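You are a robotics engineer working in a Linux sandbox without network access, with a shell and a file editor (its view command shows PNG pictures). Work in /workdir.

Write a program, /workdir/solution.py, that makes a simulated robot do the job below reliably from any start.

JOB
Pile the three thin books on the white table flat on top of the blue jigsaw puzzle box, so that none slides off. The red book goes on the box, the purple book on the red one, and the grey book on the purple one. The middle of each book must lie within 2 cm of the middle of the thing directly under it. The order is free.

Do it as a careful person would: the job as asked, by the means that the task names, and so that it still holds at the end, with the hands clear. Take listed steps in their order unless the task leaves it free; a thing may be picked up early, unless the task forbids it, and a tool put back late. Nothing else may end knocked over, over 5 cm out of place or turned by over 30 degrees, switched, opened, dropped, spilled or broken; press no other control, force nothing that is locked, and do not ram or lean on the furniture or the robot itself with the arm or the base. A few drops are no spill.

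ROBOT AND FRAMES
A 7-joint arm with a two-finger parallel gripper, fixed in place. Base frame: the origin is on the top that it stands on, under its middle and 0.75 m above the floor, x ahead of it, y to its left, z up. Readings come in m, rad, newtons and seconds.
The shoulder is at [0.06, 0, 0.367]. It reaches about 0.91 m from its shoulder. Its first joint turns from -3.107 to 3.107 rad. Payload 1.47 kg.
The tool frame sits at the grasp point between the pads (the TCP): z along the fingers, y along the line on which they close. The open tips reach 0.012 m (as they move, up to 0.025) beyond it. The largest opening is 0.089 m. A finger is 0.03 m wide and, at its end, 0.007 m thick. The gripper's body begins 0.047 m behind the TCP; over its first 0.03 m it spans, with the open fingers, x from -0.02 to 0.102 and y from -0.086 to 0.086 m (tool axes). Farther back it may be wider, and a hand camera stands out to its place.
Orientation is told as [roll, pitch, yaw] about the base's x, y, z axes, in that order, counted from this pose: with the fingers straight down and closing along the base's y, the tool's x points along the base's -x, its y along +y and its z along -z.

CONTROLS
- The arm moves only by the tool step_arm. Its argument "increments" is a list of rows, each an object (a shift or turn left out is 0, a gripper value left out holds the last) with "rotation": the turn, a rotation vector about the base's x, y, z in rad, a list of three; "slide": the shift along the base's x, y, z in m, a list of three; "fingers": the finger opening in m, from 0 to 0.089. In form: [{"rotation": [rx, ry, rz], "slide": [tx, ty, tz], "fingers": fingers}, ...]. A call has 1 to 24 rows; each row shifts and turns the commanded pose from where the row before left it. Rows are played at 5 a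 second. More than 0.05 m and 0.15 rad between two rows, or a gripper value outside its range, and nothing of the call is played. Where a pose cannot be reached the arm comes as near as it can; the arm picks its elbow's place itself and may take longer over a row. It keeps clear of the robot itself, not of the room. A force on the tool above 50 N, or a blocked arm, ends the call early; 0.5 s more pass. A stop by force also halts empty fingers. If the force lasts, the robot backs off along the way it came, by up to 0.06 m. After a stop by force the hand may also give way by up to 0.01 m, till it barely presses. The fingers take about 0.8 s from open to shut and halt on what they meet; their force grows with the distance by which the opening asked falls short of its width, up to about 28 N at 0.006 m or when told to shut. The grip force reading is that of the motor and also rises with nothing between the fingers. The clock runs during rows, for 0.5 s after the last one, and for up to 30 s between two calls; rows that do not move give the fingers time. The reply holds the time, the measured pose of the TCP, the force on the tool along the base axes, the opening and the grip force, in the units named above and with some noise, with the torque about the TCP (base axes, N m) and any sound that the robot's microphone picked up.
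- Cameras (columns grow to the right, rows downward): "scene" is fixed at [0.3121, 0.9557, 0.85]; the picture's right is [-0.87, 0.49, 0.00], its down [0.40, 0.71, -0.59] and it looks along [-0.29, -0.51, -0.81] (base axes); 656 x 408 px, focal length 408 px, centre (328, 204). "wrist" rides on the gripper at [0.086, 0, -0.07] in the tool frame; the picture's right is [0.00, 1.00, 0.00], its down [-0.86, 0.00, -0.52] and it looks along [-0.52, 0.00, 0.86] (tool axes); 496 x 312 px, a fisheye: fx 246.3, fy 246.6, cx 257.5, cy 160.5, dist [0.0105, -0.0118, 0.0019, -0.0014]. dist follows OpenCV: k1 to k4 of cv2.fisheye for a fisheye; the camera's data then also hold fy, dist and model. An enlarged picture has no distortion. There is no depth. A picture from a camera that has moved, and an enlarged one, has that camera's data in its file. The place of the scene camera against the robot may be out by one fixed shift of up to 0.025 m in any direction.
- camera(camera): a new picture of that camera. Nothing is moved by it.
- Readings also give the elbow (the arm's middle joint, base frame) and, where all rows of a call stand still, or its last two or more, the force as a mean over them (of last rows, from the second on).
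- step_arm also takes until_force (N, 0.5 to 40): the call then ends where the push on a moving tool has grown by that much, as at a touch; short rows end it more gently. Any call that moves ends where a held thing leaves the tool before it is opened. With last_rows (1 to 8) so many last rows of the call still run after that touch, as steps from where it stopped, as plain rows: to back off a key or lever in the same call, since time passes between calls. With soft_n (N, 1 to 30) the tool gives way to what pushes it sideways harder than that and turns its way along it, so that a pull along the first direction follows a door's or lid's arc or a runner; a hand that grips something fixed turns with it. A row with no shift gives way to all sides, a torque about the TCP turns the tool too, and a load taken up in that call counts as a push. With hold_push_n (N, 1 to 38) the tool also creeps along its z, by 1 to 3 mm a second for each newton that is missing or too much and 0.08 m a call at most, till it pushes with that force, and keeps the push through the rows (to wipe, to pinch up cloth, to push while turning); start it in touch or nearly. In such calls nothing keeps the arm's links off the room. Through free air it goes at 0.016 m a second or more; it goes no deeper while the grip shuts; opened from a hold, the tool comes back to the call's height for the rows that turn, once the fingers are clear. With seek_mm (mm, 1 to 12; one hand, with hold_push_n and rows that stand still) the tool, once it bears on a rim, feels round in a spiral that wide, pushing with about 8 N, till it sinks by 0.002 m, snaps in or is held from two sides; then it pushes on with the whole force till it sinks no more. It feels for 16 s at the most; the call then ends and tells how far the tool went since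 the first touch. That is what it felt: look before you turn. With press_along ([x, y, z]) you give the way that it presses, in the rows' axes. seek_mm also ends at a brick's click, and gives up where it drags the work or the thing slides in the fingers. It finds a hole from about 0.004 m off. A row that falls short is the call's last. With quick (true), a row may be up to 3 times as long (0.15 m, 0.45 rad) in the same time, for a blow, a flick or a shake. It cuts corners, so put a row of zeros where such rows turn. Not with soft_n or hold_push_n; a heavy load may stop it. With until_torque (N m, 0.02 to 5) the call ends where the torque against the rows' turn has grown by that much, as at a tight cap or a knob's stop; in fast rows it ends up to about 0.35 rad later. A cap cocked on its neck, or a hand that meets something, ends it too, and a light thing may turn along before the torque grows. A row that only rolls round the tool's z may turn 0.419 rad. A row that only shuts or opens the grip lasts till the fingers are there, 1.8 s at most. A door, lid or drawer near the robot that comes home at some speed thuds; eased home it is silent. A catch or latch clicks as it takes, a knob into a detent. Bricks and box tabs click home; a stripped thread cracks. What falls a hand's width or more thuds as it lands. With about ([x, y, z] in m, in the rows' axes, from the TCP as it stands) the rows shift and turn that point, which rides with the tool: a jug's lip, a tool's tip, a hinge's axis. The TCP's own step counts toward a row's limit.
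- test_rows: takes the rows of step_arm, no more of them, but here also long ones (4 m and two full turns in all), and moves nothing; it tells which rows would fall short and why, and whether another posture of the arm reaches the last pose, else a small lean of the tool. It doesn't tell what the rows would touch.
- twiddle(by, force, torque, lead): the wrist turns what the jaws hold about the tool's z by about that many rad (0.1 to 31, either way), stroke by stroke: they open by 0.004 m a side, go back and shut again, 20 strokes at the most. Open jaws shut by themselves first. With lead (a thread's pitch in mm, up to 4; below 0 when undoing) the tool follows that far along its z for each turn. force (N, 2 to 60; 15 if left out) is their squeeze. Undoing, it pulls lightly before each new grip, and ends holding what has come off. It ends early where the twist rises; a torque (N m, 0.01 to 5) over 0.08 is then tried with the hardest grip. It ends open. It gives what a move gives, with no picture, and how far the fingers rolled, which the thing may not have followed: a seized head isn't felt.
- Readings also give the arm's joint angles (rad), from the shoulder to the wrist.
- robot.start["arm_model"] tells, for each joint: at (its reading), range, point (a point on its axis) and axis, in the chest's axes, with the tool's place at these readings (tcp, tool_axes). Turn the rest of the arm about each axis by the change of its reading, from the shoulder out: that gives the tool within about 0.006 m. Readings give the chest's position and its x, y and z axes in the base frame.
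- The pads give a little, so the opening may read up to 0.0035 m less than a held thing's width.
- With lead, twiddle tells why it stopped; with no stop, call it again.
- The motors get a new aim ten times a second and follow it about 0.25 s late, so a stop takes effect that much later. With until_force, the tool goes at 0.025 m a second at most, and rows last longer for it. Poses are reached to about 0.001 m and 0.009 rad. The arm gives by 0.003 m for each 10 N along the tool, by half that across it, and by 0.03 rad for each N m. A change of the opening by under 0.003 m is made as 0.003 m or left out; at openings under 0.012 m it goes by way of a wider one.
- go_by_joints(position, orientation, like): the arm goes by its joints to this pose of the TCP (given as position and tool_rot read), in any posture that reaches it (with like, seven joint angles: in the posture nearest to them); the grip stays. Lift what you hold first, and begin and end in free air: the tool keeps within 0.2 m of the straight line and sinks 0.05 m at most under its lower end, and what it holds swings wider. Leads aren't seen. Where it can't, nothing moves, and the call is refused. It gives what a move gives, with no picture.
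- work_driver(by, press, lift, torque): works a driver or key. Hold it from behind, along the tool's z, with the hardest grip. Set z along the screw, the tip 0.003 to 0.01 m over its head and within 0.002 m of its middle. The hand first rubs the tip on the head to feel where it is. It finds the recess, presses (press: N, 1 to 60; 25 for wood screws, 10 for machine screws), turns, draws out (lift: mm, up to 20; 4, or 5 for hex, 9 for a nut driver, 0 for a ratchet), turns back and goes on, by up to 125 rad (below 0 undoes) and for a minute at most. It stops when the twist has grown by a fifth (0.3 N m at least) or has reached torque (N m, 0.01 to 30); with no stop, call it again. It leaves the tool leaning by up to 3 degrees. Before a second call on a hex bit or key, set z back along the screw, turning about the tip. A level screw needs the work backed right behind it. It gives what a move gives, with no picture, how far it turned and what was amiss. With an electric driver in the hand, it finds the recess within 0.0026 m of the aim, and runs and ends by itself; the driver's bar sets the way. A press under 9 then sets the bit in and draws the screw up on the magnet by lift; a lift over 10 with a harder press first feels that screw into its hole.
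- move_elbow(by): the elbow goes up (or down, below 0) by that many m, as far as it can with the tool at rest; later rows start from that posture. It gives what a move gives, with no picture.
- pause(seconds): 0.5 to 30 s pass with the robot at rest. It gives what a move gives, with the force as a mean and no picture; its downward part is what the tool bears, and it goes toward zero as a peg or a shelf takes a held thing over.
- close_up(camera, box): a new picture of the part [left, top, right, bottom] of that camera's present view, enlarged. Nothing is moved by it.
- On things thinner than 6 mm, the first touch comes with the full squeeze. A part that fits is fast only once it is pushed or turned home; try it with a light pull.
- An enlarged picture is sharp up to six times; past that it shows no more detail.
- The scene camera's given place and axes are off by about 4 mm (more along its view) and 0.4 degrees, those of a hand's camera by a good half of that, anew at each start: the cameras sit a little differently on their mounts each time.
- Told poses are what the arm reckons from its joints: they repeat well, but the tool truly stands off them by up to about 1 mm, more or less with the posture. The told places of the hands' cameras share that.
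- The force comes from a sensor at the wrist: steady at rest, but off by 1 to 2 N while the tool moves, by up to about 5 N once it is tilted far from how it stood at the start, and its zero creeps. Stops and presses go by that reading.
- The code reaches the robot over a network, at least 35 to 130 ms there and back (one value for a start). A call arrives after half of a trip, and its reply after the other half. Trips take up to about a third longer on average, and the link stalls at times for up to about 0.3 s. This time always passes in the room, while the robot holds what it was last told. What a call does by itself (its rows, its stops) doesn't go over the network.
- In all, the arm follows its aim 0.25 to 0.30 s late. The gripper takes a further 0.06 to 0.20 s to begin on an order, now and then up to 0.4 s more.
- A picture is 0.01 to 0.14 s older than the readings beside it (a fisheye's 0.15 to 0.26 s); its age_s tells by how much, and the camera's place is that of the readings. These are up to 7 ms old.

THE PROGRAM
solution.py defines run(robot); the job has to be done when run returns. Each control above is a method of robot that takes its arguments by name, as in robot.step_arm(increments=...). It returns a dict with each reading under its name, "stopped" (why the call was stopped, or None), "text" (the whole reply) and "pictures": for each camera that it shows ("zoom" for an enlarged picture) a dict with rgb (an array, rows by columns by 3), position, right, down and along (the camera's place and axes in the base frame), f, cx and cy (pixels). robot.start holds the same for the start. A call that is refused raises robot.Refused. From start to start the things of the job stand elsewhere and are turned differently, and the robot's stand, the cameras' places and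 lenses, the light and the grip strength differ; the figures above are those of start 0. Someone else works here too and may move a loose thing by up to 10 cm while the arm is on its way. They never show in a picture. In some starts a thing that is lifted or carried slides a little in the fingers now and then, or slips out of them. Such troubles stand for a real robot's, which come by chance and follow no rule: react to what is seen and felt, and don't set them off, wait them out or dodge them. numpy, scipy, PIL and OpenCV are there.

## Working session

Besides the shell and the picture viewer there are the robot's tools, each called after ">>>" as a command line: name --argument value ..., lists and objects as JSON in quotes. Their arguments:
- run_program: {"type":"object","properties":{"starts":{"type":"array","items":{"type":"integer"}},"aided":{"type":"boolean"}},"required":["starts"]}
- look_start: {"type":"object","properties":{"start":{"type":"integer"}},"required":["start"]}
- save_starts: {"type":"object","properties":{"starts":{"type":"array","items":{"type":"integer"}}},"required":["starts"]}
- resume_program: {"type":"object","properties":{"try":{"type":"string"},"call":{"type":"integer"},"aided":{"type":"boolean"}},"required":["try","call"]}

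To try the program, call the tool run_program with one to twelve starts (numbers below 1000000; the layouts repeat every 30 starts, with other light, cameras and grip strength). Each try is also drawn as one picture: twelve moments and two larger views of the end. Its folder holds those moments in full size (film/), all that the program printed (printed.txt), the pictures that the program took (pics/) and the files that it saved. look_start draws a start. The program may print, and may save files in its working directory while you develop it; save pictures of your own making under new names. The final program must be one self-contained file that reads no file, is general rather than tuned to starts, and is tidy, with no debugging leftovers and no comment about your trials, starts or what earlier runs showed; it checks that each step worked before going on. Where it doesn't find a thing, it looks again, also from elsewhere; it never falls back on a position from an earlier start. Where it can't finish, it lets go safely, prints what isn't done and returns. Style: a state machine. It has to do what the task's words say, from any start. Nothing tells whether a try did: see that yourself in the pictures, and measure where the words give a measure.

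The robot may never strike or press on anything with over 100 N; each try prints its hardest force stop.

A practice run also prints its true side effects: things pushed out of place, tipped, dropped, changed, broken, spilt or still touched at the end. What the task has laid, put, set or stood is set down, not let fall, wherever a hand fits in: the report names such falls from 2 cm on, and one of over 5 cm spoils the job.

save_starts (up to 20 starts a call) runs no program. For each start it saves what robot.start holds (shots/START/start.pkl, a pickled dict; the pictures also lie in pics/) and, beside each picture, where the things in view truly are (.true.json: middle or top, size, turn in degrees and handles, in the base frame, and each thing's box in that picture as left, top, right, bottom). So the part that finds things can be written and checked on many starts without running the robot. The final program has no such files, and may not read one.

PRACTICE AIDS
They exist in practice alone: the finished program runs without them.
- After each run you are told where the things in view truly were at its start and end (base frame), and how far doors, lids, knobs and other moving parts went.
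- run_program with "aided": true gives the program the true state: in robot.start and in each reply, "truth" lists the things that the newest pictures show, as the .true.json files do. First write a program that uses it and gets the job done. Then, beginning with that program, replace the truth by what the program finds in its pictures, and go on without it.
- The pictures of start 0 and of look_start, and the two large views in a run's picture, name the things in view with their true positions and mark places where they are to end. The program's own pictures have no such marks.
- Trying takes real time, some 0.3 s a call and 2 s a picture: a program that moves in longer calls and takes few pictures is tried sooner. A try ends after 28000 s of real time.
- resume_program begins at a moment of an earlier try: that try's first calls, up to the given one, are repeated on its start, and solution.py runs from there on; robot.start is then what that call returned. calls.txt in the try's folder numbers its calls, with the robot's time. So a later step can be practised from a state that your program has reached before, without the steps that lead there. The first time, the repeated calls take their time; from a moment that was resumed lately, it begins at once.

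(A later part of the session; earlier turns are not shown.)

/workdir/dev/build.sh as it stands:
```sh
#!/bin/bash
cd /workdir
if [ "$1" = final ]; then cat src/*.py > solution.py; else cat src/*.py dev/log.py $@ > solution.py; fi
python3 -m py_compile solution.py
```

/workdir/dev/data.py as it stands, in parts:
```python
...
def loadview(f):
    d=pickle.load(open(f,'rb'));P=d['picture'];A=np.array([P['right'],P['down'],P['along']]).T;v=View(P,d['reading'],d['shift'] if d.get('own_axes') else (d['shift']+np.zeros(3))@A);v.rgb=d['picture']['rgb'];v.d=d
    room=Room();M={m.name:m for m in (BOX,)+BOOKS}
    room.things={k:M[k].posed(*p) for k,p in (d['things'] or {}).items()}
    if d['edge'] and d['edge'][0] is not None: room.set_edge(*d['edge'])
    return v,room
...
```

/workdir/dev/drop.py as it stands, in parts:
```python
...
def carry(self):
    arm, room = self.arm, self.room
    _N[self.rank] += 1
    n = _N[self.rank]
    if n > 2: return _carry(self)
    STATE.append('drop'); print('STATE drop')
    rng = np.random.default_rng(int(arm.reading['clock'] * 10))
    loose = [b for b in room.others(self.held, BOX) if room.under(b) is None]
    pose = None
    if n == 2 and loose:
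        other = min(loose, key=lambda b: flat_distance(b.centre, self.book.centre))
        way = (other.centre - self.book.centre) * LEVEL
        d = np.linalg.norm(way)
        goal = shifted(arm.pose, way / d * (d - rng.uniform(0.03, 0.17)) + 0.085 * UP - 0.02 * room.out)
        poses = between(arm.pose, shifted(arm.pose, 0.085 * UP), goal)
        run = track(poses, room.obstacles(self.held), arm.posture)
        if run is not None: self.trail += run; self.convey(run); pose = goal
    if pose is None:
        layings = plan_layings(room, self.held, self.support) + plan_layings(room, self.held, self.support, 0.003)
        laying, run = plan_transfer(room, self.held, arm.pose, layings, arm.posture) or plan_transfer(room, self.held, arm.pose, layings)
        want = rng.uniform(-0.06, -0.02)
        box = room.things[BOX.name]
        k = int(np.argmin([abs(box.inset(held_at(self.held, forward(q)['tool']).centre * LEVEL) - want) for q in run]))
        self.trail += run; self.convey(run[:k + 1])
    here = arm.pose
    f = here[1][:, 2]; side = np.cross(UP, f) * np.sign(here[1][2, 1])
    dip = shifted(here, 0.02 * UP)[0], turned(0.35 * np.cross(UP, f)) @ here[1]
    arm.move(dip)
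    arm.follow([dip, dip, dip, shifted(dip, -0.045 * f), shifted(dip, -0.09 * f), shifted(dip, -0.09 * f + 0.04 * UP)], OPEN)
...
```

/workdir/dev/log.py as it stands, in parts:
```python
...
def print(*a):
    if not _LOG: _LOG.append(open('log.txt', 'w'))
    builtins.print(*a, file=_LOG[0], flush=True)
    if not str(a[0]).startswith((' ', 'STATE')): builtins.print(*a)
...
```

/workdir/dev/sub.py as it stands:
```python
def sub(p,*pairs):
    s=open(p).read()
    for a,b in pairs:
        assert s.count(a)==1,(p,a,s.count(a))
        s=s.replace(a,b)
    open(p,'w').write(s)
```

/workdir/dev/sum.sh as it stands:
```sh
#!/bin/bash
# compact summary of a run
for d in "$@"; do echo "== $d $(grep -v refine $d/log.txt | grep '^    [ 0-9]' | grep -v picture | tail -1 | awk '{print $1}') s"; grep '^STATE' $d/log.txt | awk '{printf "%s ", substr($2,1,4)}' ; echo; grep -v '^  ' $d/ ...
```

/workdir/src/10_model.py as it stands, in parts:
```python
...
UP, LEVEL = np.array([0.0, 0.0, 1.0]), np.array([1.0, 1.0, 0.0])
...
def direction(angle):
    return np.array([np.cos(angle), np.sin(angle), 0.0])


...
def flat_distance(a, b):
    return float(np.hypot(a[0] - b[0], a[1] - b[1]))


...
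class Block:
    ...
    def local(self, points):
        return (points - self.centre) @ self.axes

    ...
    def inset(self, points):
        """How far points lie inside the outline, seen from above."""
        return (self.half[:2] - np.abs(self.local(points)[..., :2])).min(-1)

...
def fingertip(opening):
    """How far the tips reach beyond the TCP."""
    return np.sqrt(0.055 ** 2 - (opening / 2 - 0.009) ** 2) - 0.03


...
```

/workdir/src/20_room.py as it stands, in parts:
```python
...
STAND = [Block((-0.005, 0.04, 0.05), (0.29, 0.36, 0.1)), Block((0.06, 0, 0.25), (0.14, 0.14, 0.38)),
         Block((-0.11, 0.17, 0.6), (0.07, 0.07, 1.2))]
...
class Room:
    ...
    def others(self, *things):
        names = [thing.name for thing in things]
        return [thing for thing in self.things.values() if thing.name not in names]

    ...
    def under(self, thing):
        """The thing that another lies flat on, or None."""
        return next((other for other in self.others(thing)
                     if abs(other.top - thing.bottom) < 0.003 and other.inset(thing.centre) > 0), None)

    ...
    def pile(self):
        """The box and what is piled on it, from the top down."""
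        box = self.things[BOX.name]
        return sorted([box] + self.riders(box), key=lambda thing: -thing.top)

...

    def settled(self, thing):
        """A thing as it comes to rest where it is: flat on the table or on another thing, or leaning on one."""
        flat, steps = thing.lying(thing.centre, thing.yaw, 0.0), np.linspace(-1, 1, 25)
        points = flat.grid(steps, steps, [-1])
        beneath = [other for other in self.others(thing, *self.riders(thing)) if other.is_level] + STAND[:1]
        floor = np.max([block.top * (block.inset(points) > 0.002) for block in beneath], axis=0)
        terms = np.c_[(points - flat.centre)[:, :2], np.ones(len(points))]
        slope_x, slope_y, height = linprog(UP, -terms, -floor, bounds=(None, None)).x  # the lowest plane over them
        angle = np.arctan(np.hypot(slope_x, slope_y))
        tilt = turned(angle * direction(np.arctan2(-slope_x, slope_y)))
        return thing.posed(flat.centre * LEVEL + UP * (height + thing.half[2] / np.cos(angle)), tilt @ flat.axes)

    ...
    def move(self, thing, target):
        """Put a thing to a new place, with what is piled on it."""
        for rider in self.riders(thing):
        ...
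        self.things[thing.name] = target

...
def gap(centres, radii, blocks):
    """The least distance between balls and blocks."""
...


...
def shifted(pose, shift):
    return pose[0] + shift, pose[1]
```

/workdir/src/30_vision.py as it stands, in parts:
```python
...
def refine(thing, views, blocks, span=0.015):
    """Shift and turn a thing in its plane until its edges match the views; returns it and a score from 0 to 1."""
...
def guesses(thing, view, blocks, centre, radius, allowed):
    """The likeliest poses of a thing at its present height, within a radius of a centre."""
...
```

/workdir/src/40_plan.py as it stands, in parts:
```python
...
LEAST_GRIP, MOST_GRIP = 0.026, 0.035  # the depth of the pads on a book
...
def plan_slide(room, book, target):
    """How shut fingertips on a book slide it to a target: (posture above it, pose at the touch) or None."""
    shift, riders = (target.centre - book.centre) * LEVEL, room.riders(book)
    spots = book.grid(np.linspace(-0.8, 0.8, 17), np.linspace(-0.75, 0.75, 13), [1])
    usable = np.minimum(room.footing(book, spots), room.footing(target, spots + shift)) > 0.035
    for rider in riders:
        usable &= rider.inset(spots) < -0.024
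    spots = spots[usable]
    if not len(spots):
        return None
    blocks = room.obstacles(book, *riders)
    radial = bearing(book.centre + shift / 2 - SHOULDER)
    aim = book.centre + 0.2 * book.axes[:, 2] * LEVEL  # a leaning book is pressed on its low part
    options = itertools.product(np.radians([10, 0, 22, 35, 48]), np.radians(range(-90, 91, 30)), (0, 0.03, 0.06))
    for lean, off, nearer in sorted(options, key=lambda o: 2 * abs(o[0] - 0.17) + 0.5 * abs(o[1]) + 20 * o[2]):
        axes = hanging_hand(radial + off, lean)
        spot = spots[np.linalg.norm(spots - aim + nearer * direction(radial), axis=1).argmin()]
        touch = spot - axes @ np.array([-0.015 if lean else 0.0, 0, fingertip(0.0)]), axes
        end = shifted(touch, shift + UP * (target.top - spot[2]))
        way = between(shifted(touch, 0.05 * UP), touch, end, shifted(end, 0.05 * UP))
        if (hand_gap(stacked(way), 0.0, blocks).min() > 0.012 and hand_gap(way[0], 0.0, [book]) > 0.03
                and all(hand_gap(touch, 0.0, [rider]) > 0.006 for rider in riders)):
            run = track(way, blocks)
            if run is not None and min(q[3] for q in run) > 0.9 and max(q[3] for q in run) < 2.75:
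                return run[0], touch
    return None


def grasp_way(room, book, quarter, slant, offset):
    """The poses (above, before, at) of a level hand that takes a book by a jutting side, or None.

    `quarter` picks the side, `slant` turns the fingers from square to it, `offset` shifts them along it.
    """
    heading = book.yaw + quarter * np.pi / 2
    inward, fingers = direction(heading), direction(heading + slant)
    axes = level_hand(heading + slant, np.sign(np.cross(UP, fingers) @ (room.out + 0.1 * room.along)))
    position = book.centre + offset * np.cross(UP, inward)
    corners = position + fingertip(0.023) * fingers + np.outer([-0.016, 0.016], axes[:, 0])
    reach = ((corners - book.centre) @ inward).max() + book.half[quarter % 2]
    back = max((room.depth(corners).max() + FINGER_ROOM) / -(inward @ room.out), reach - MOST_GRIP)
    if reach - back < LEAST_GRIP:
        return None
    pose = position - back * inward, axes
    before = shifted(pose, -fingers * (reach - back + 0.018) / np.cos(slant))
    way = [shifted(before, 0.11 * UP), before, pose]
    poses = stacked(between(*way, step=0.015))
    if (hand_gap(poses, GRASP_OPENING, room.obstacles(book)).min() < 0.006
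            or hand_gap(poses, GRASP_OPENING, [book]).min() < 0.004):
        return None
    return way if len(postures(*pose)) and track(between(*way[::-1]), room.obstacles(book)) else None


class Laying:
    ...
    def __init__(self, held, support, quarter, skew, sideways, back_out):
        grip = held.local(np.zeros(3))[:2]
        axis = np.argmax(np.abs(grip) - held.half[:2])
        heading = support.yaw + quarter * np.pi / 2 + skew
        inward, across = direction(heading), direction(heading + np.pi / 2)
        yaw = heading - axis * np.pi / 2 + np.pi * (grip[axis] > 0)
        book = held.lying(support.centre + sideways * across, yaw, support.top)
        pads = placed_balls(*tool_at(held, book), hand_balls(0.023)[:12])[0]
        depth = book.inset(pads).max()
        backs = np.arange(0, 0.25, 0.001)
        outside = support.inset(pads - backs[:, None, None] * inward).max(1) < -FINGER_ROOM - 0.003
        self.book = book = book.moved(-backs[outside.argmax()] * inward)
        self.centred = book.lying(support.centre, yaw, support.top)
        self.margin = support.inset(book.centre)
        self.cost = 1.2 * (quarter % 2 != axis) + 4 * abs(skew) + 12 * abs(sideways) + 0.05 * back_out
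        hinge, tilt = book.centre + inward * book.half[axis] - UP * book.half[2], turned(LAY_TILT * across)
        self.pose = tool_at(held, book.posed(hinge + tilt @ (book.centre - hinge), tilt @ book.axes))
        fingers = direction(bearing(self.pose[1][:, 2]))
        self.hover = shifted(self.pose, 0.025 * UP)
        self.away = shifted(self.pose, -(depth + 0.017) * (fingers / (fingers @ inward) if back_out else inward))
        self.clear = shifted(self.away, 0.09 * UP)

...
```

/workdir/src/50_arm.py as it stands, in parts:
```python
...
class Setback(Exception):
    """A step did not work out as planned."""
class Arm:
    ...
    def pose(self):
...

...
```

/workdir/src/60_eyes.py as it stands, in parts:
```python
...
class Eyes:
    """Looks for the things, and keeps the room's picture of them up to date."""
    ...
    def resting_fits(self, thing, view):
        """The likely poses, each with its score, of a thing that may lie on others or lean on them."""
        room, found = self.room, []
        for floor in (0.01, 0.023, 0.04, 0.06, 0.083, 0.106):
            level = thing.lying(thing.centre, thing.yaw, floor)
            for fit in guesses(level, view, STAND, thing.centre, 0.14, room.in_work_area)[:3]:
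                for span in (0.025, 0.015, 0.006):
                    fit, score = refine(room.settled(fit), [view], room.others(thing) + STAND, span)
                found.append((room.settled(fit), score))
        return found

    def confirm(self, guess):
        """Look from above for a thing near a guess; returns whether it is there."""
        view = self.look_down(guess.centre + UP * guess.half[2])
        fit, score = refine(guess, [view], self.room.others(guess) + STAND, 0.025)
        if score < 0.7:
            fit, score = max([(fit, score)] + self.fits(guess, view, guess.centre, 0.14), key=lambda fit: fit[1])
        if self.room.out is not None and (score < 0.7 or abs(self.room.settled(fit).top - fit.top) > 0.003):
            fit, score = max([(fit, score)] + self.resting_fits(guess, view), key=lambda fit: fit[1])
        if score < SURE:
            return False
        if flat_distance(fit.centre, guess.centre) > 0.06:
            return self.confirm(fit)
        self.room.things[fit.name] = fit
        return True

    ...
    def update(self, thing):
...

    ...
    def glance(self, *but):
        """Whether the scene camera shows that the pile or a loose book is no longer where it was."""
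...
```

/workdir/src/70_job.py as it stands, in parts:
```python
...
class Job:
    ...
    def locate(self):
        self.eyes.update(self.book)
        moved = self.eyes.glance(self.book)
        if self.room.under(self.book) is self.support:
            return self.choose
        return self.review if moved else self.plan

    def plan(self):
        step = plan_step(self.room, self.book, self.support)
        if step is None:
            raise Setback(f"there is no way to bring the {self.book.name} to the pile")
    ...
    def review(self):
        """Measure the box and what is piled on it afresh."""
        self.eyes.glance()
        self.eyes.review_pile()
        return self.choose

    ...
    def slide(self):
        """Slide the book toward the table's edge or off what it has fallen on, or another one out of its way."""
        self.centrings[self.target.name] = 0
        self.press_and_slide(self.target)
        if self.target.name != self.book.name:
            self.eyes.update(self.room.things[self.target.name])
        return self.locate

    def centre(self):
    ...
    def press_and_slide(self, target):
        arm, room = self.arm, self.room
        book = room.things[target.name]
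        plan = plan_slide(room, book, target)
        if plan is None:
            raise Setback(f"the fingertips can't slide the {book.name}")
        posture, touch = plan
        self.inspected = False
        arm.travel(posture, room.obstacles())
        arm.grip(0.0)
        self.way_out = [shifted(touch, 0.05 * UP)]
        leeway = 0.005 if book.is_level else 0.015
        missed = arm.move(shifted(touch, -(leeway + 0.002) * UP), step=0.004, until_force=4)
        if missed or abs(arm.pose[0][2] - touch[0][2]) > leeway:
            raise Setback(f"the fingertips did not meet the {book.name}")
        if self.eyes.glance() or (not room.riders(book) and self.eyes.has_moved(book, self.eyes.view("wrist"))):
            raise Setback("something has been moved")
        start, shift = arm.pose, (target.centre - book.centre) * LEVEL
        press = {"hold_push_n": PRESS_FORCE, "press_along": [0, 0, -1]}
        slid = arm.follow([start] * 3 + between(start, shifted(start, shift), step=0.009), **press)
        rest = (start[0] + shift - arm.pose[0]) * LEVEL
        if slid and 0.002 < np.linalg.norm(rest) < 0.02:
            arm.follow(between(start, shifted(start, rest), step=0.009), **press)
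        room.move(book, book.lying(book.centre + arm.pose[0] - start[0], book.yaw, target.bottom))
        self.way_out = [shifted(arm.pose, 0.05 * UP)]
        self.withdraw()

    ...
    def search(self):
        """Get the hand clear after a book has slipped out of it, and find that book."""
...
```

```bash
cd /workdir; dev/sum.sh runs/017_* | grep -v 'dropped\|did not\|not to be' | cut -c1-900; for s in 25 26 27 28; do echo; grep 'END sear' runs/017_start$s/log.txt | cut -c1-230; done; grep -B9 -m1 'did not meet' runs/017_start25/log.txt | cut -c1-250;  grep -B9 -m1 'did not meet' runs/017_start28/log.txt | cut -c1-250
```

```text
== runs/017_start25 406.9 s
surv loca plan slid loca plan gras lift drop reco sear revi loca plan slid loca plan gras lift drop reco sear revi loca plan slid loca plan slid reco revi loca plan slid reco revi loca plan slid reco revi loca plan slid reco revi loca plan slid reco revi loca plan slid reco revi loca plan slid reco revi loca plan slid reco revi loca plan slid reco revi loca plan slid reco revi loca plan slid reco revi loca plan slid reco revi loca plan slid let_ 
Not done: the red book does not lie on the jigsaw box; the purple book does not lie on the red book; the grey book does not lie on the purple book.
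== runs/017_start26 1577.3 s
surv loca plan slid loca plan gras lift drop reco sear revi loca plan slid loca plan gras lift drop reco sear revi loca plan slid loca plan slid loca plan gras lift carr lay reco put_ reco revi loca plan gras lift carr lay cent loca plan slid loca plan gras lift drop reco sear revi loca plan slid loca plan slid loca plan slid loca plan slid loca plan slid loca plan slid loca plan slid loca plan slid loca plan slid loca plan slid loca plan slid loca plan slid loca plan slid loca plan slid loca plan slid loca plan slid loca plan slid loca plan slid loca plan slid loca plan slid loca plan slid loca plan slid loca plan slid loca plan slid loca plan slid loca plan slid loca plan slid loca plan slid loca plan slid loca plan gras lift drop reco sear reco revi loca reco revi loca reco revi loca reco revi loca reco revi loca reco revi loca reco revi loca reco revi loca reco revi loca let_ 
lay: something has been moved
Not done: the purple book does not lie on the red book; the grey book does not lie on the purple book.
    1218.3 step_arm {'n': 5}  heard: thud
== runs/017_start27 926.1 s
surv loca plan slid loca plan gras lift drop reco sear revi loca plan slid loca plan gras lift drop reco sear revi loca plan slid loca plan slid loca plan slid loca plan slid loca plan slid loca plan slid loca plan slid loca plan slid loca plan gras lift carr lay cent loca plan slid loca plan gras lift drop reco sear revi loca plan slid loca plan gras lift drop reco sear revi loca plan slid loca plan slid loca plan gras lift carr lay cent loca plan slid loca plan gras lift drop reco sear revi loca plan slid loca plan gras lift drop reco sear revi loca plan slid loca plan gras lift carr lay cent insp let_ 
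Done: the three books are piled on the box.
     87.2 step_arm {'n': 5}  heard: thud
== runs/017_start28 947.8 s
surv loca plan slid loca plan gras lift drop reco sear revi loca plan slid loca plan slid loca plan slid loca plan slid loca plan slid loca plan slid loca plan slid loca plan slid loca plan slid loca plan slid loca plan slid loca plan gras lift drop reco sear revi loca plan slid loca plan slid reco revi loca plan slid loca plan gras lift carr lay cent loca plan slid loca plan gras lift drop reco sear revi loca plan slid loca plan gras lift drop reco put_ reco revi loca plan slid loca plan gras lift carr lay cent loca plan slid loca plan gras lift drop reco sear revi loca plan slid loca plan gras lift drop reco sear revi loca plan slid loca plan gras lift carr lay cent insp let_ 
Done: the three books are piled on the box.

  END search cpu 0.5 red[0.409 0.245 0.012] 59 err[-1  0 -1] pur[0.327 0.028 0.012] 45 err[ 2  0 -1] jig[0.263 0.375 0.03 ] 67 err[ 1 -2  0] gre[0.683 0.385 0.011] 45 err[ 1 -1  0]
  END search cpu 2.7 red[0.628 0.304 0.033] 73 err[ 1  0 -1] pur[0.327 0.028 0.012] 45 err[ 2  0 -1] jig[0.263 0.375 0.03 ] 68 err[ 1 -2  0] gre[0.683 0.385 0.011] 45 err[1 0 0]

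  END search cpu 0.4 red[0.478 0.18  0.012] 51 err[ 1  0 -1] pur[ 0.291 -0.007  0.012] 45 err[ 1  0 -1] jig[0.309 0.387 0.03 ] -80 err[-1  1  0] gre[0.647 0.352 0.011] 45 err[0 2 0]
  END search cpu 2.2 red[0.61  0.296 0.034] 48 err[ 2  0 -1] pur[ 0.291 -0.007  0.012] 45 err[ 1  0 -1] jig[0.309 0.386 0.03 ] -81 err[-1  0  0] gre[0.647 0.352 0.011] 45 err[0 2 0]
  END search cpu 2.4 red[0.312 0.39  0.072] 88 err[-1  0  1] pur[0.348 0.177 0.048] 76 err[0 2 1] jig[0.31  0.386 0.03 ] -80 err[1 0 0] gre[0.647 0.352 0.011] 45 err[0 1 0]
  END search cpu 4.2 red[0.312 0.39  0.072] 88 err[-2  9  1] pur[0.596 0.187 0.139] 101 err[ 40 -73 877] jig[0.31  0.386 0.03 ] -80 err[ 1 -1  0] gre[0.647 0.352 0.011] 45 err[0 2 0]

  END search cpu 0.4 red[0.382 0.364 0.012] 9 err[-2  0 -1] pur[0.325 0.029 0.012] 45 err[ 0  1 -1] jig[0.326 0.589 0.03 ] -78 err[-1 -1  0] gre[0.68  0.385 0.011] 45 err[-2 -1  0]
  END search cpu 2.6 red[0.387 0.397 0.044] 11 err[-1  0  2] pur[0.325 0.029 0.012] 45 err[ 0  1 -1] jig[0.326 0.589 0.03 ] -78 err[-1 -1  0] gre[0.68  0.385 0.011] 45 err[-2 -1  0]
  END search cpu 0.2 red[0.328 0.589 0.072] 7 err[-2 -1  1] pur[0.417 0.346 0.012] 62 err[-1  1 -1] jig[0.326 0.595 0.03 ] -77 err[-1  0  0] gre[0.68  0.385 0.011] 45 err[-2 -1  0]
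  END search cpu 2.5 red[0.328 0.589 0.072] 7 err[-2 -1  1] pur[0.651 0.334 0.034] 94 err[ 1  1 -1] jig[0.326 0.595 0.03 ] -77 err[-1  0  0] gre[0.68  0.385 0.011] 45 err[-2  0  0]
  END search cpu 0.3 red[0.328 0.59  0.072] 7 err[-2  0  1] pur[0.324 0.591 0.094] 34 err[-1 -1  0] jig[0.326 0.595 0.03 ] -77 err[-1  0  0] gre[0.456 0.331 0.011] 40 err[-1 -1  0]
  END search cpu 0.6 red[0.328 0.59  0.072] 7 err[-2  0  1] pur[0.324 0.591 0.094] 34 err[-1  0  0] jig[0.326 0.595 0.03 ] -77 err[-1  0  0] gre[0.412 0.336 0.011] 19 err[-1 -2  0]

  END search cpu 2.5 red[0.414 0.49  0.049] 58 err[-1  1  2] pur[0.326 0.028 0.012] 45 err[ 1  0 -1] jig[0.326 0.642 0.03 ] 65 err[1 0 0] gre[0.682 0.385 0.011] 45 err[ 0 -1  0]
  END search cpu 2.6 red[0.595 0.299 0.029] 90 err[ 0 -2 -1] pur[0.326 0.028 0.012] 45 err[ 1  0 -1] jig[0.325 0.642 0.03 ] 65 err[ 2 -2  0] gre[0.682 0.385 0.011] 45 err[-3  2  0]
  END search cpu 0.5 red[0.322 0.641 0.072] 63 err[ 1 -1  1] pur[0.375 0.366 0.012] 55 err[ 0  1 -1] jig[0.323 0.644 0.03 ] 64 err[ 0 -1  0] gre[0.682 0.385 0.011] 45 err[-2  2  0]
  END search cpu 0.3 red[0.322 0.641 0.072] 63 err[1 0 1] pur[0.324 0.639 0.094] 56 err[ 1 -1  0] jig[0.323 0.644 0.03 ] 64 err[-1 -1  0] gre[0.445 0.449 0.011] 38 err[ 0 -1  0]
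  END search cpu 0.6 red[0.322 0.641 0.072] 63 err[1 0 1] pur[0.324 0.639 0.094] 56 err[ 1 -1  0] jig[0.323 0.644 0.03 ] 64 err[-1 -1  0] gre[0.446 0.449 0.011] 63 err[ 0 -1  0]
        refine gre span 0.006 -> [0.678 0.382 0.011] 45.4 score 0.93 moved 6
  END locate cpu 3.1 red[0.521 0.24  0.012] 67 err[  3   1 -12] pur[0.327 0.028 0.012] 45 err[ 2  0 -1] jig[0.262 0.376 0.03 ] 67 err[ 0 -1  0] gre[0.683 0.385 0.011] 45 err[5 3 0]
STATE plan 0
  END plan cpu 1.1 red[0.521 0.24  0.012] 67 err[  3   1 -12] pur[0.327 0.028 0.012] 45 err[ 2  0 -1] jig[0.262 0.376 0.03 ] 67 err[ 0 -1  0] gre[0.683 0.385 0.011] 45 err[5 3 0]
STATE slide 0
    187.0 go_by_joints {'dq': 0.01} p[0.522, 0.2484, 0.0994] r[-0.002, 0.171, -2.694] F[-0.7, -0.1, -0.3] M[-0.01, -0.1, -0.01] w0.0000 g22 q[0.38, 0.49, 0.1, 2.18, -0.17, 0.3, 0.18] 
    187.7 step_arm {'n': 1} p[0.5219, 0.2487, 0.0998] r[-0.002, 0.173, -2.694] F[-0.4, 0.2, -0.3] M[-0.04, -0.06, -0.02] w0.0000 g22 q[0.38, 0.49, 0.1, 2.18, -0.17, 0.3, 0.18] 
    190.8 step_arm {'until_force': 4, 'n': 15} p[0.522, 0.2493, 0.0604] r[0.0, 0.175, -2.7] F[-0.9, 0.3, 1.1] M[0.02, -0.02, -0.02] w0.0000 g22 q[0.41, 0.6, 0.07, 2.16, -0.19, 0.21, 0.2] STOP stopped in row 13: the force on the tool changed by as muc
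  END slide cpu 0.1 red[0.521 0.24  0.012] 67 err[  3   1 -12] pur[0.327 0.028 0.012] 45 err[ 2  0 -1] jig[0.262 0.376 0.03 ] 67 err[ 0 -1  0] gre[0.683 0.385 0.011] 45 err[5 3 0]
slide: the fingertips did not meet the red book
        refine gre span 0.006 -> [0.685 0.382 0.011] 47.6 score 0.89 moved 5
  END locate cpu 0.3 red[0.508 0.247 0.012] 86 err[  3  -1 -10] pur[0.326 0.028 0.012] 45 err[ 1  0 -1] jig[0.324 0.643 0.03 ] 64 err[ 1 -1  0] gre[0.682 0.385 0.011] 45 err[-2  3  0]
STATE plan 0
  END plan cpu 1.0 red[0.508 0.247 0.012] 86 err[  3  -1 -10] pur[0.326 0.028 0.012] 45 err[ 1  0 -1] jig[0.324 0.643 0.03 ] 64 err[ 1 -1  0] gre[0.682 0.385 0.011] 45 err[-2  3  0]
STATE slide 0
    380.6 go_by_joints {'dq': 0.01} p[0.5089, 0.2631, 0.0996] r[-0.003, 0.176, -2.693] F[-0.4, -0.4, -0.2] M[0.08, -0.06, 0.0] w0.0000 g19 q[0.44, 0.48, 0.08, 2.2, -0.15, 0.28, 0.2] 
    381.4 step_arm {'n': 1} p[0.5087, 0.2629, 0.0997] r[-0.003, 0.176, -2.695] F[-0.1, -0.1, -0.3] M[0.04, -0.01, 0.0] w0.0000 g20 q[0.44, 0.48, 0.08, 2.2, -0.16, 0.28, 0.21] 
    384.5 step_arm {'until_force': 4, 'n': 15} p[0.5093, 0.2627, 0.0603] r[-0.003, 0.175, -2.695] F[-1.3, -0.5, 2.3] M[0.05, 0.0, -0.02] w0.0000 g20 q[0.46, 0.59, 0.05, 2.18, -0.17, 0.2, 0.22] STOP stopped in row 13: the force on the tool changed by 
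  END slide cpu 0.1 red[0.508 0.247 0.012] 86 err[  3  -1 -10] pur[0.326 0.028 0.012] 45 err[ 1  0 -1] jig[0.324 0.643 0.03 ] 64 err[ 1 -1  0] gre[0.682 0.385 0.011] 45 err[-2  3  0]
slide: the fingertips did not meet the red book
```

View /workdir/runs/017_start25/film.png

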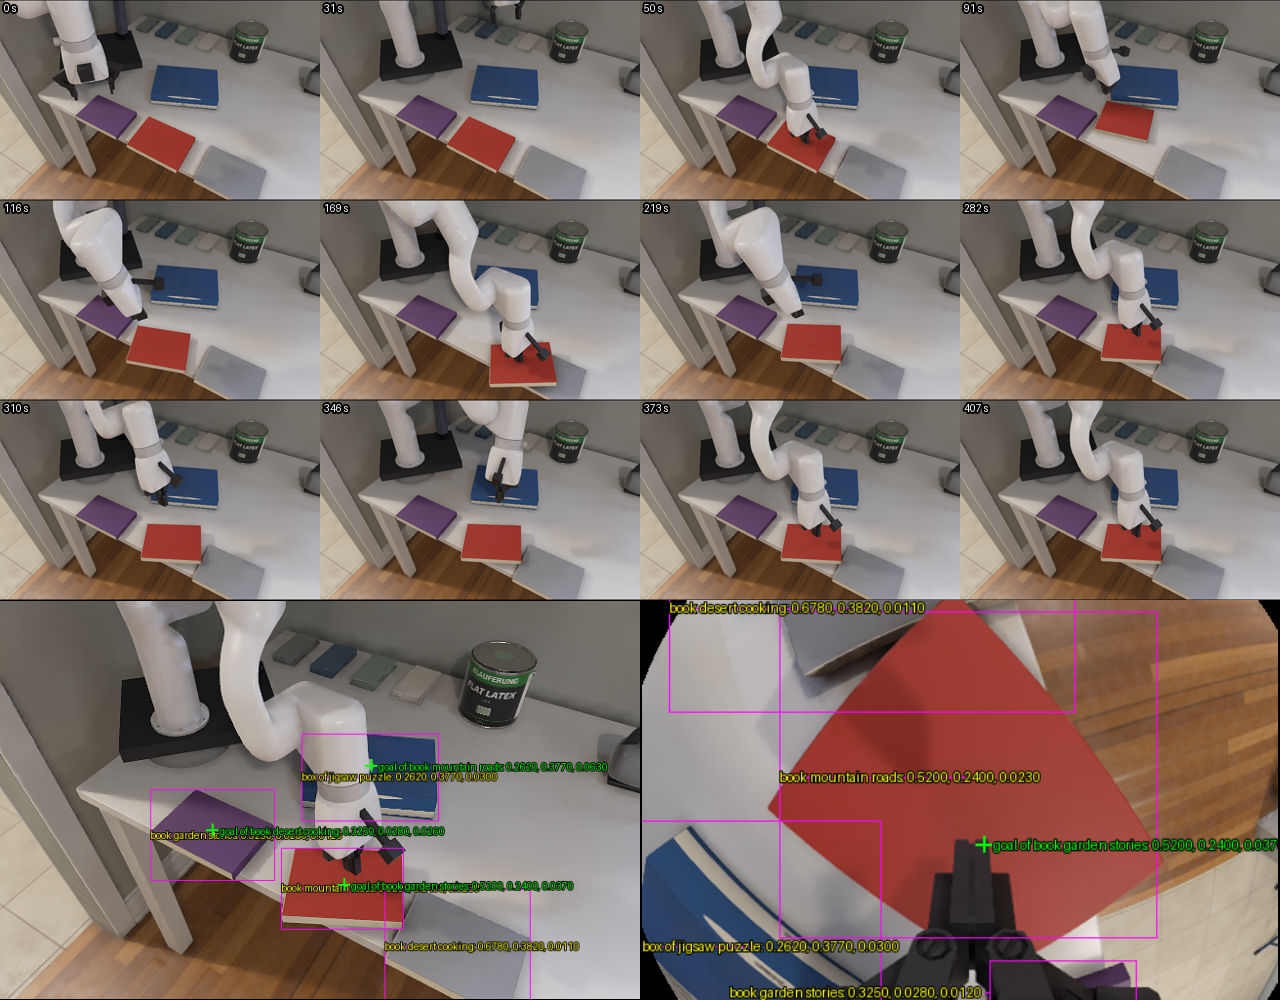

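```bash
cd /workdir; f(){ grep 'END slide\|END loca\|END sear' runs/017_start$1/log.txt | sed 's/ *END //; s/cpu [0-9.]* //' | python3 -c "
import sys,re
k='$2';n=0
for l in sys.stdin:
    n+=1
    if $3<=n<=$4: print(n,l[:6],re.search(k+r'\[.*?\] \S+( err\[.*?\])?',l).group(0))
"; }; f 26 pur 18 46; echo; f 27 red 8 26; echo; f 28 red 4 28
```

```text
18 search pur[0.348 0.177 0.048] 76 err[0 2 1]
19 locate pur[0.348 0.177 0.048] 77 err[0 2 1]
20 slide  pur[0.348 0.116 0.012] 77 err[ -1 -59 -34]
21 locate pur[0.351 0.174 0.047] 77 err[1 1 1]
22 slide  pur[0.339 0.116 0.012] 77 err[-12 -57 -34]
23 locate pur[0.352 0.172 0.047] 78 err[0 1 1]
24 slide  pur[0.342 0.113 0.012] 78 err[-10 -58 -34]
25 locate pur[0.353 0.171 0.046] 80 err[0 1 1]
26 slide  pur[0.334 0.114 0.012] 80 err[-19 -55 -34]
27 locate pur[0.354 0.17  0.046] 80 err[0 1 1]
28 slide  pur[0.354 0.12  0.012] 80 err[  0 -49 -34]
29 locate pur[0.358 0.169 0.046] 81 err[1 1 1]
30 slide  pur[0.357 0.12  0.012] 81 err[ -1 -49 -34]
31 locate pur[0.361 0.167 0.045] 85 err[ 0 -1  1]
32 slide  pur[0.345 0.122 0.012] 85 err[-16 -46 -34]
33 locate pur[0.361 0.166 0.045] 86 err[-1 -1  1]
34 slide  pur[0.345 0.119 0.012] 86 err[-16 -47 -32]
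35 locate pur[0.362 0.165 0.045] 86 err[-1 -1  1]
36 slide  pur[0.37  0.127 0.012] 86 err[  7 -39 -32]
37 locate pur[0.365 0.167 0.045] 86 err[1 2 1]
38 slide  pur[0.349 0.12  0.012] 86 err[-15 -45 -32]
39 locate pur[0.365 0.166 0.045] 87 err[0 1 1]
40 slide  pur[0.365 0.125 0.012] 87 err[  0 -39 -32]
41 locate pur[0.366 0.165 0.044] 87 err[0 1 1]
42 slide  pur[0.36  0.125 0.012] 87 err[ -6 -38 -32]
43 locate pur[0.366 0.163 0.043] 89 err[-1  0  0]
44 slide  pur[0.354 0.126 0.012] 89 err[-12 -37 -32]
45 locate pur[0.367 0.162 0.043] 89 err[0 0 0]
46 slide  pur[0.353 0.123 0.012] 89 err[-14 -39 -32]

8 search red[0.387 0.397 0.044] 11 err[-1  0  2]
9 locate red[0.386 0.4   0.045] 12 err[-2  3  3]
10 slide  red[0.373 0.363 0.012] 12 err[-16 -34 -31]
11 locate red[0.386 0.397 0.044] 11 err[-3  0  2]
12 slide  red[0.38  0.368 0.012] 11 err[ -9 -29 -30]
13 locate red[0.388 0.397 0.044] 12 err[-2  0  3]
14 slide  red[0.382 0.368 0.012] 12 err[ -8 -28 -30]
15 locate red[0.389 0.397 0.044] 12 err[-2  0  3]
16 slide  red[0.384 0.368 0.012] 12 err[ -7 -29 -30]
17 locate red[0.39  0.397 0.044] 12 err[-2  0  3]
18 slide  red[0.384 0.367 0.012] 12 err[ -9 -30 -30]
19 locate red[0.391 0.397 0.044] 12 err[-2  0  3]
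20 slide  red[0.386 0.367 0.012] 12 err[ -8 -29 -30]
21 locate red[0.393 0.396 0.042] 12 err[-2 -1  1]
22 slide  red[0.387 0.367 0.012] 12 err[ -8 -29 -30]
23 locate red[0.394 0.394 0.012] 13 err[-2 -2 -1]
24 slide  red[0.516 0.188 0.012] 13 err[ 120 -208    1]
25 locate red[0.519 0.192 0.012] 14 err[ 0 -1 -1]
26 locate red[0.328 0.589 0.072] 7 err[-2 -1  1]

4 search red[0.414 0.49  0.049] 58 err[-1  1  2]
5 locate red[0.414 0.49  0.049] 58 err[-1  1  2]
6 slide  red[0.445 0.453 0.012] 58 err[ 29 -36 -34]
7 locate red[0.422 0.476 0.044] 65 err[0 0 2]
8 slide  red[0.447 0.461 0.012] 65 err[ 25 -15 -31]
9 locate red[0.422 0.476 0.044] 65 err[-1  0  2]
10 slide  red[0.445 0.458 0.012] 65 err[ 22 -18 -31]
11 locate red[0.422 0.476 0.044] 65 err[-1  1  2]
12 slide  red[0.444 0.456 0.012] 65 err[ 20 -19 -31]
13 locate red[0.424 0.475 0.044] 65 err[0 0 2]
14 slide  red[0.454 0.476 0.012] 65 err[ 30   1 -31]
15 locate red[0.425 0.476 0.042] 65 err[0 1 1]
16 slide  red[0.454 0.477 0.012] 65 err[ 29   2 -30]
17 locate red[0.425 0.475 0.042] 65 err[0 1 1]
18 slide  red[0.454 0.475 0.012] 65 err[ 28   1 -30]
19 locate red[0.426 0.475 0.042] 65 err[0 1 1]
20 slide  red[0.455 0.474 0.012] 65 err[ 29   0 -30]
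21 locate red[0.426 0.475 0.042] 64 err[-1  1  1]
22 slide  red[0.457 0.476 0.012] 64 err[ 30   3 -30]
23 locate red[0.43  0.475 0.012] 63 err[ 1  0 -1]
24 slide  red[0.462 0.273 0.012] 63 err[  33 -202    1]
25 locate red[0.461 0.274 0.012] 66 err[ 0  0 -1]
26 slide  red[0.534 0.206 0.012] 66 err[ 73 -68   1]
27 locate red[0.533 0.208 0.012] 88 err[ 0 -1 -1]
28 search red[0.595 0.299 0.029] 90 err[ 0 -2 -1]
```

```bash
cd /workdir; cat > dev/r1.py <<'EOF'
import re,sys,numpy as np
rows=[]
for run in sys.argv[1:]:
    L=open(run+'/log.txt').read().split('\n');edge=None;last=None;pend=None;seg=[]
    def parse(l): return {m[0]:(np.array(list(map(float,m[1].split()))),float(m[2])) for m in re.findall(r'(red|pur|gre)\[([^\]]*)\] (-?\d+)',l)}
    for l in L:
        if 'EDGE' in l: a=np.radians(float(l.split()[1]));out=np.array([np.cos(a),np.sin(a),0]);off=float(l.split()[2])
        if l.startswith('STATE slide'): seg=[]
        if 'hold_push_n' in l or 'until_force' in l: seg.append(l)
        if l.startswith('  END'):
            now=parse(l);st=l.split()[1]
            if st=='slide' and len(seg)>1: pend=(last,now,list(seg))
            elif st=='locate' and pend:
                a,b,sg=pend;pend=None
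                k=max(a,key=lambda k:np.linalg.norm(a[k][0]-b[k][0]))
                if a[k][0][2]<.013:
                    s=b[k][0]-a[k][0];rot=(now[k][1]-a[k][1]+90)%180-90
                    p=np.array(eval(re.search(r' p(\[.*?\])',sg[0]).group(1)));r=eval(re.search(r' r(\[.*?\])',sg[0]).group(1))
                    from scipy.spatial.transform import Rotation as R
                    A=R.from_euler('xyz',r).as_matrix()@np.diag([-1,1,-1.]);lean=np.degrees(np.arccos(-A[2,2]))
                    c=p+A@[-.015*(lean>3),0,.025]-a[k][0];u=s/np.linalg.norm(s);v=np.cross([0,0,1],u)
                    skew=(a[k][1]-np.degrees(np.arctan2(out[1],out[0]))-90+45)%90-45
                    rows.append((abs(rot),'%s %s rot %3.0f len %3.0f dir %4.0f skew %3.0f depth %3.0f->%3.0f spot fwd %3.0f side %3.0f lean %2.0f hand %4.0f err %s'%(run[5:],k,rot,1000*np.linalg.norm(s),np.degrees(np.arctan2(np.cross(out,u)[2],u@out)),skew,1000*(off-a[k][0]@out),1000*(off-b[k][0]@out),1000*c@u,1000*c@v,lean,np.degrees(np.arctan2(A[:,0]@v,A[:,0]@u)),np.round(1000*np.array([(now[k][0]-b[k][0])@u,(now[k][0]-b[k][0])@v])))))
            last=now
rows.sort(reverse=True);print(len(rows),np.percentile([r[0] for r in rows],[50,75,90,100]))
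for r in rows[:22]: print(r[1])
print('...')
for r in rows[-10:]: print(r[1])
EOF
python3 dev/r1.py runs/013_* runs/014_* runs/016_* runs/017_*
```

```text
102 [ 2.    6.75 12.   30.  ]
017_start27 pur rot  30 len 186 dir  -12 skew  17 depth 208-> 26 spot fwd  -7 side  -4 lean 10 hand   90 err [-7.  2.]
017_start28 red rot  22 len 100 dir    2 skew  21 depth 129-> 29 spot fwd  -9 side  -2 lean 10 hand   72 err [-2.  1.]
017_start27 red rot  18 len 217 dir   -4 skew -36 depth 245-> 28 spot fwd  -8 side   6 lean 10 hand   85 err [-2.  7.]
017_start27 gre rot  16 len 177 dir    1 skew -26 depth 206-> 29 spot fwd  -9 side   5 lean 10 hand   78 err [-1.  4.]
014_start22 red rot  15 len 103 dir  -36 skew  -0 depth 112-> 28 spot fwd  -8 side  -6 lean 10 hand  109 err [-5. -0.]
017_start28 gre rot  14 len 241 dir  -14 skew  -7 depth 263-> 28 spot fwd  -9 side  -1 lean 10 hand   96 err [-3.  1.]
017_start27 pur rot  14 len 381 dir  -72 skew -43 depth 146-> 27 spot fwd  -8 side  -5 lean 10 hand  142 err [-3.  1.]
017_start27 gre rot  14 len 201 dir  -45 skew  -5 depth 170-> 27 spot fwd  -7 side  -6 lean 10 hand  120 err [-4.  1.]
017_start28 red rot  12 len  31 dir  -43 skew  -0 depth  50-> 27 spot fwd  -7 side  -6 lean 10 hand  111 err [-3.  3.]
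014_start24 pur rot -12 len  32 dir  -49 skew   0 depth  49-> 28 spot fwd  -5 side  -6 lean 10 hand   96 err [ 0. -2.]
014_start14 red rot  12 len  32 dir  -40 skew  -0 depth  52-> 27 spot fwd  -7 side  -5 lean 10 hand  108 err [-1.  2.]
013_start3 red rot  12 len  32 dir  -40 skew  -0 depth  52-> 27 spot fwd  -6 side  -5 lean 10 hand  108 err [-1.  3.]
017_start26 red rot  11 len  34 dir  -38 skew   0 depth  51-> 24 spot fwd  -8 side  -5 lean 10 hand  107 err [-3.  2.]
017_start25 red rot  11 len  32 dir  -42 skew  -0 depth  50-> 26 spot fwd  -7 side  -6 lean 10 hand  110 err [-1.  1.]
016_start27 red rot  11 len  32 dir  -43 skew   0 depth  49-> 26 spot fwd  -8 side  -5 lean 10 hand  112 err [-1.  1.]
016_start25 red rot  11 len  34 dir  -43 skew  -0 depth  50-> 25 spot fwd  -7 side  -6 lean 10 hand  112 err [-3.  2.]
014_start4 red rot -11 len  42 dir   28 skew  -9 depth  65-> 28 spot fwd  -7 side   5 lean 10 hand  -98 err [ 0. -1.]
014_start22 pur rot   9 len 136 dir   -0 skew -18 depth 161-> 25 spot fwd  -7 side   3 lean 10 hand   72 err [1. 7.]
014_start18 red rot  -9 len  20 dir   -6 skew   0 depth  49-> 29 spot fwd  -9 side  -1 lean 10 hand  -65 err [-1. -3.]
013_start9 red rot   9 len  30 dir  -43 skew   0 depth  50-> 28 spot fwd  -6 side  -6 lean 10 hand  111 err [-3.  1.]
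013_start12 pur rot   9 len  19 dir   -2 skew  -1 depth  49-> 30 spot fwd  -8 side   1 lean 10 hand   43 err [-1.  1.]
017_start26 pur rot   8 len  81 dir    0 skew -41 depth 106-> 25 spot fwd  -8 side   7 lean 10 hand   36 err [1. 3.]
...
014_start16 gre rot   0 len 123 dir  -80 skew   0 depth  47-> 26 spot fwd  -2 side  -9 lean 10 hand  154 err [1. 1.]
014_start15 gre rot   0 len 284 dir  -85 skew  -0 depth  50-> 26 spot fwd  -1 side  -9 lean 10 hand  162 err [-1.  0.]
014_start12 gre rot   0 len 124 dir  -79 skew   0 depth  49-> 26 spot fwd  -2 side  -9 lean 10 hand  153 err [0. 0.]
013_start9 pur rot   0 len  33 dir  -43 skew   0 depth  51-> 27 spot fwd  -8 side  -5 lean 10 hand   91 err [-1.  0.]
013_start9 gre rot   0 len 184 dir  -83 skew   0 depth  49-> 27 spot fwd  -1 side  -9 lean 22 hand  157 err [-1.  0.]
013_start8 gre rot   0 len 183 dir  -83 skew  -1 depth  49-> 26 spot fwd  -2 side  -8 lean 22 hand  156 err [-1.  1.]
013_start3 gre rot   0 len 183 dir  -83 skew  -0 depth  49-> 27 spot fwd  -1 side -10 lean 22 hand  157 err [ 2. -1.]
013_start2 gre rot   0 len 300 dir  -86 skew  -0 depth  46-> 27 spot fwd  -0 side  -9 lean 10 hand  163 err [ 2. -4.]
013_start13 gre rot   0 len 125 dir  -77 skew   0 depth  53-> 25 spot fwd  -2 side  -8 lean 10 hand  151 err [-1.  0.]
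013_start10 gre rot   0 len 123 dir  -80 skew   0 depth  49-> 27 spot fwd  -2 side  -8 lean 10 hand  153 err [-2. -2.]
```

```bash
cd /workdir; cat > /tmp/ed.py <<'EOF'
exec(open('dev/sub.py').read())
sub('src/20_room.py',
('''    def settled(self, thing):
        """A thing as it comes to rest where it is: flat on the table or on another thing, or leaning on one."""
''','''    def settled(self, thing, overlap=0.002):
        """A thing as it comes to rest where it is: flat on the table, or on others that it overlaps, or leaning."""
'''),("block.inset(points) > 0.002","block.inset(points) > overlap"))
sub('src/60_eyes.py',
('''            for fit in guesses(level, view, STAND, thing.centre, 0.14, room.in_work_area)[:3]:
                for span in (0.025, 0.015, 0.006):
                    fit, score = refine(room.settled(fit), [view], room.others(thing) + STAND, span)
                found.append((room.settled(fit), score))
''','''            likely = guesses(level, view, STAND, thing.centre, 0.14, room.in_work_area)[:3]
            for fit, overlap in itertools.product(likely, (0.002, -0.008)):
                for span in (0.025, 0.015, 0.006):
                    fit, score = refine(room.settled(fit, overlap), [view], room.others(thing) + STAND, span)
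                found.append((fit, score))
'''),
("abs(self.room.settled(fit).top - fit.top) > 0.003","abs(self.room.settled(fit, -0.004).top - fit.top) > 0.004"))
sub('src/40_plan.py',
('''    aim = book.centre + 0.2 * book.axes[:, 2] * LEVEL  # a leaning book is pressed on its low part
''','''    aim = book.centre
    if not book.is_level:  # a leaning book follows the fingertips only if they press near where it is propped up
        high = spots[spots[:, 2] >= np.median(spots[:, 2])]
        from_prop = gap(high[:, None], 0.0, room.others(book) + STAND) + 0.1 * np.linalg.norm(high - aim, axis=1)
        aim = aim + 0.85 * (high[from_prop.argmin()] - aim)
'''),
('''        touch = spot - axes @ np.array([-0.015 if lean else 0.0, 0, fingertip(0.0)]), axes
''','''        low_corner = -0.015 * np.sign(round(axes[:, 0] @ book.axes[:, 2], 2))
        touch = spot - axes @ np.array([low_corner, 0, fingertip(0.0)]), axes
'''),
('''    inward, fingers = direction(heading), direction(heading + slant)
''','''    inward, sideways, fingers = direction(heading), direction(heading + np.pi / 2), direction(heading + slant)
'''),
("position = book.centre + offset * np.cross(UP, inward)","position = book.centre + offset * sideways"),
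('''    if reach - back < LEAST_GRIP:
''','''    if reach - back < LEAST_GRIP or np.abs((corners - book.centre) @ sideways).max() > book.half[1 - quarter % 2]:
'''),
("depth = book.inset(pads).max()","depth = book.half[axis] - np.abs(book.local(pads)[:, axis]).min()"))
sub('src/70_job.py',
('''        self.eyes.update(self.book)
        moved = self.eyes.glance(self.book)
        if self.room.under(self.book) is self.support:
            return self.choose
        return self.review if moved else self.plan

    def plan(self):
''','''        self.eyes.update(self.book)
        return self.plan

    def plan(self):
        if self.room.under(self.book) is self.support:
            return self.choose
        if self.eyes.glance(self.book):
            return self.review
'''),
('''        """Measure the box and what is piled on it afresh."""
        self.eyes.glance()
''','''        """Measure the other loose books and the pile afresh."""
        self.eyes.glance()
        for book in self.room.others(self.book, *self.room.pile()):
            self.eyes.confirm(book)
'''),
('''        self.centrings[self.target.name] = 0
        self.press_and_slide(self.target)
        if self.target.name != self.book.name:
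            self.eyes.update(self.room.things[self.target.name])
        return self.locate
''','''        name, things = self.target.name, self.room.things
        start, self.centrings[name] = things[name].centre, 0
        self.press_and_slide(self.target)
        self.eyes.update(things[name])
        if flat_distance(start, things[name].centre) < 0.2 * flat_distance(start, self.target.centre) - 0.002:
            raise Setback(f"the {name} did not follow the fingertips")
        return self.plan
'''),
("if missed or abs(arm.pose[0][2] - touch[0][2]) > leeway:","if missed or arm.pose[0][2] > touch[0][2] + 0.016:"),
('''        leeway = 0.005 if book.is_level else 0.015
        missed = arm.move(shifted(touch, -(leeway + 0.002) * UP), step=0.004, until_force=4)
''','''        missed = arm.move(shifted(touch, -(0.007 if book.is_level else 0.016) * UP), step=0.004, until_force=4)
'''))
sub('dev/drop.py',("- 0.02 * room.out","- 0.045 * room.out"))
EOF
python3 /tmp/ed.py; dev/build.sh dev/drop.py; cat > dev/t13.py <<'EOF'
# re-fit the book in saved wrist views of the locate state
exec(open('dev/data.py').read())
exec(open('src/60_eyes.py').read())
import sys,time
for f in sys.argv[2:]:
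    v,room=loadview(f)
    if v.d['camera']!='wrist' or v.d['state'] not in('locate','search'): continue
    e=Eyes(None,room);e.look_down=lambda p:v
    b=room.things[sys.argv[1]];t0=time.time();ok=e.confirm(b);b=room.things[b.name]
    print(f[-7:],ok,b.centre,np.degrees(np.arccos(min(1,b.axes[2,2]))).round(1),v.d['truth'].get(b.name,{}).get('centre'),'%.1f'%(time.time()-t0))
EOF
OMP_NUM_THREADS=1 python3 dev/t13.py 'red book' runs/017_start25/view0[1-7]*.pkl
```

```text
014.pkl True [0.502 0.205 0.011] 0.0 [0.502, 0.205, 0.012] 0.1
018.pkl True [0.505 0.174 0.011] 0.0 [0.506, 0.176, 0.012] 0.0
021.pkl True [0.41  0.245 0.011] 0.0 [0.41, 0.245, 0.012] 4.2
024.pkl True [0.409 0.245 0.011] 0.0 [0.41, 0.245, 0.012] 0.1
028.pkl True [0.523 0.193 0.011] 0.0 [0.523, 0.193, 0.012] 0.0
031.pkl True [0.628 0.304 0.033] 9.9 [0.627, 0.304, 0.034] 3.1
034.pkl True [0.628 0.304 0.033] 9.9 [0.627, 0.304, 0.034] 0.0
038.pkl True [0.518 0.239 0.023] 6.3 [0.518, 0.239, 0.023] 3.5
042.pkl True [0.519 0.239 0.023] 6.3 [0.519, 0.24, 0.023] 3.4
046.pkl True [0.519 0.239 0.023] 6.3 [0.519, 0.24, 0.023] 4.2
050.pkl True [0.519 0.239 0.023] 6.3 [0.519, 0.24, 0.023] 4.4
054.pkl True [0.52  0.239 0.023] 6.3 [0.519, 0.24, 0.023] 4.0
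058.pkl True [0.519 0.239 0.023] 6.3 [0.519, 0.24, 0.023] 3.9
062.pkl True [0.519 0.239 0.023] 6.3 [0.519, 0.24, 0.023] 5.2
066.pkl True [0.52  0.239 0.023] 6.3 [0.519, 0.24, 0.023] 3.9
070.pkl True [0.52  0.24  0.023] 6.3 [0.519, 0.24, 0.023] 4.3
074.pkl True [0.52  0.24  0.023] 6.3 [0.52, 0.24, 0.023] 4.2
078.pkl True [0.52  0.239 0.023] 6.3 [0.52, 0.24, 0.023] 4.2
```

```bash
cd /workdir; python3 - <<'EOF'
exec(open('dev/sub.py').read())
sub('dev/drop.py',("if n > 2: return","if n > (2 if self.rank == 0 else 1): return"),("rng.uniform(-0.06, -0.02)","rng.uniform(-0.045, -0.015)"))
EOF
dev/build.sh dev/drop.py
```

```text
(no output)
```

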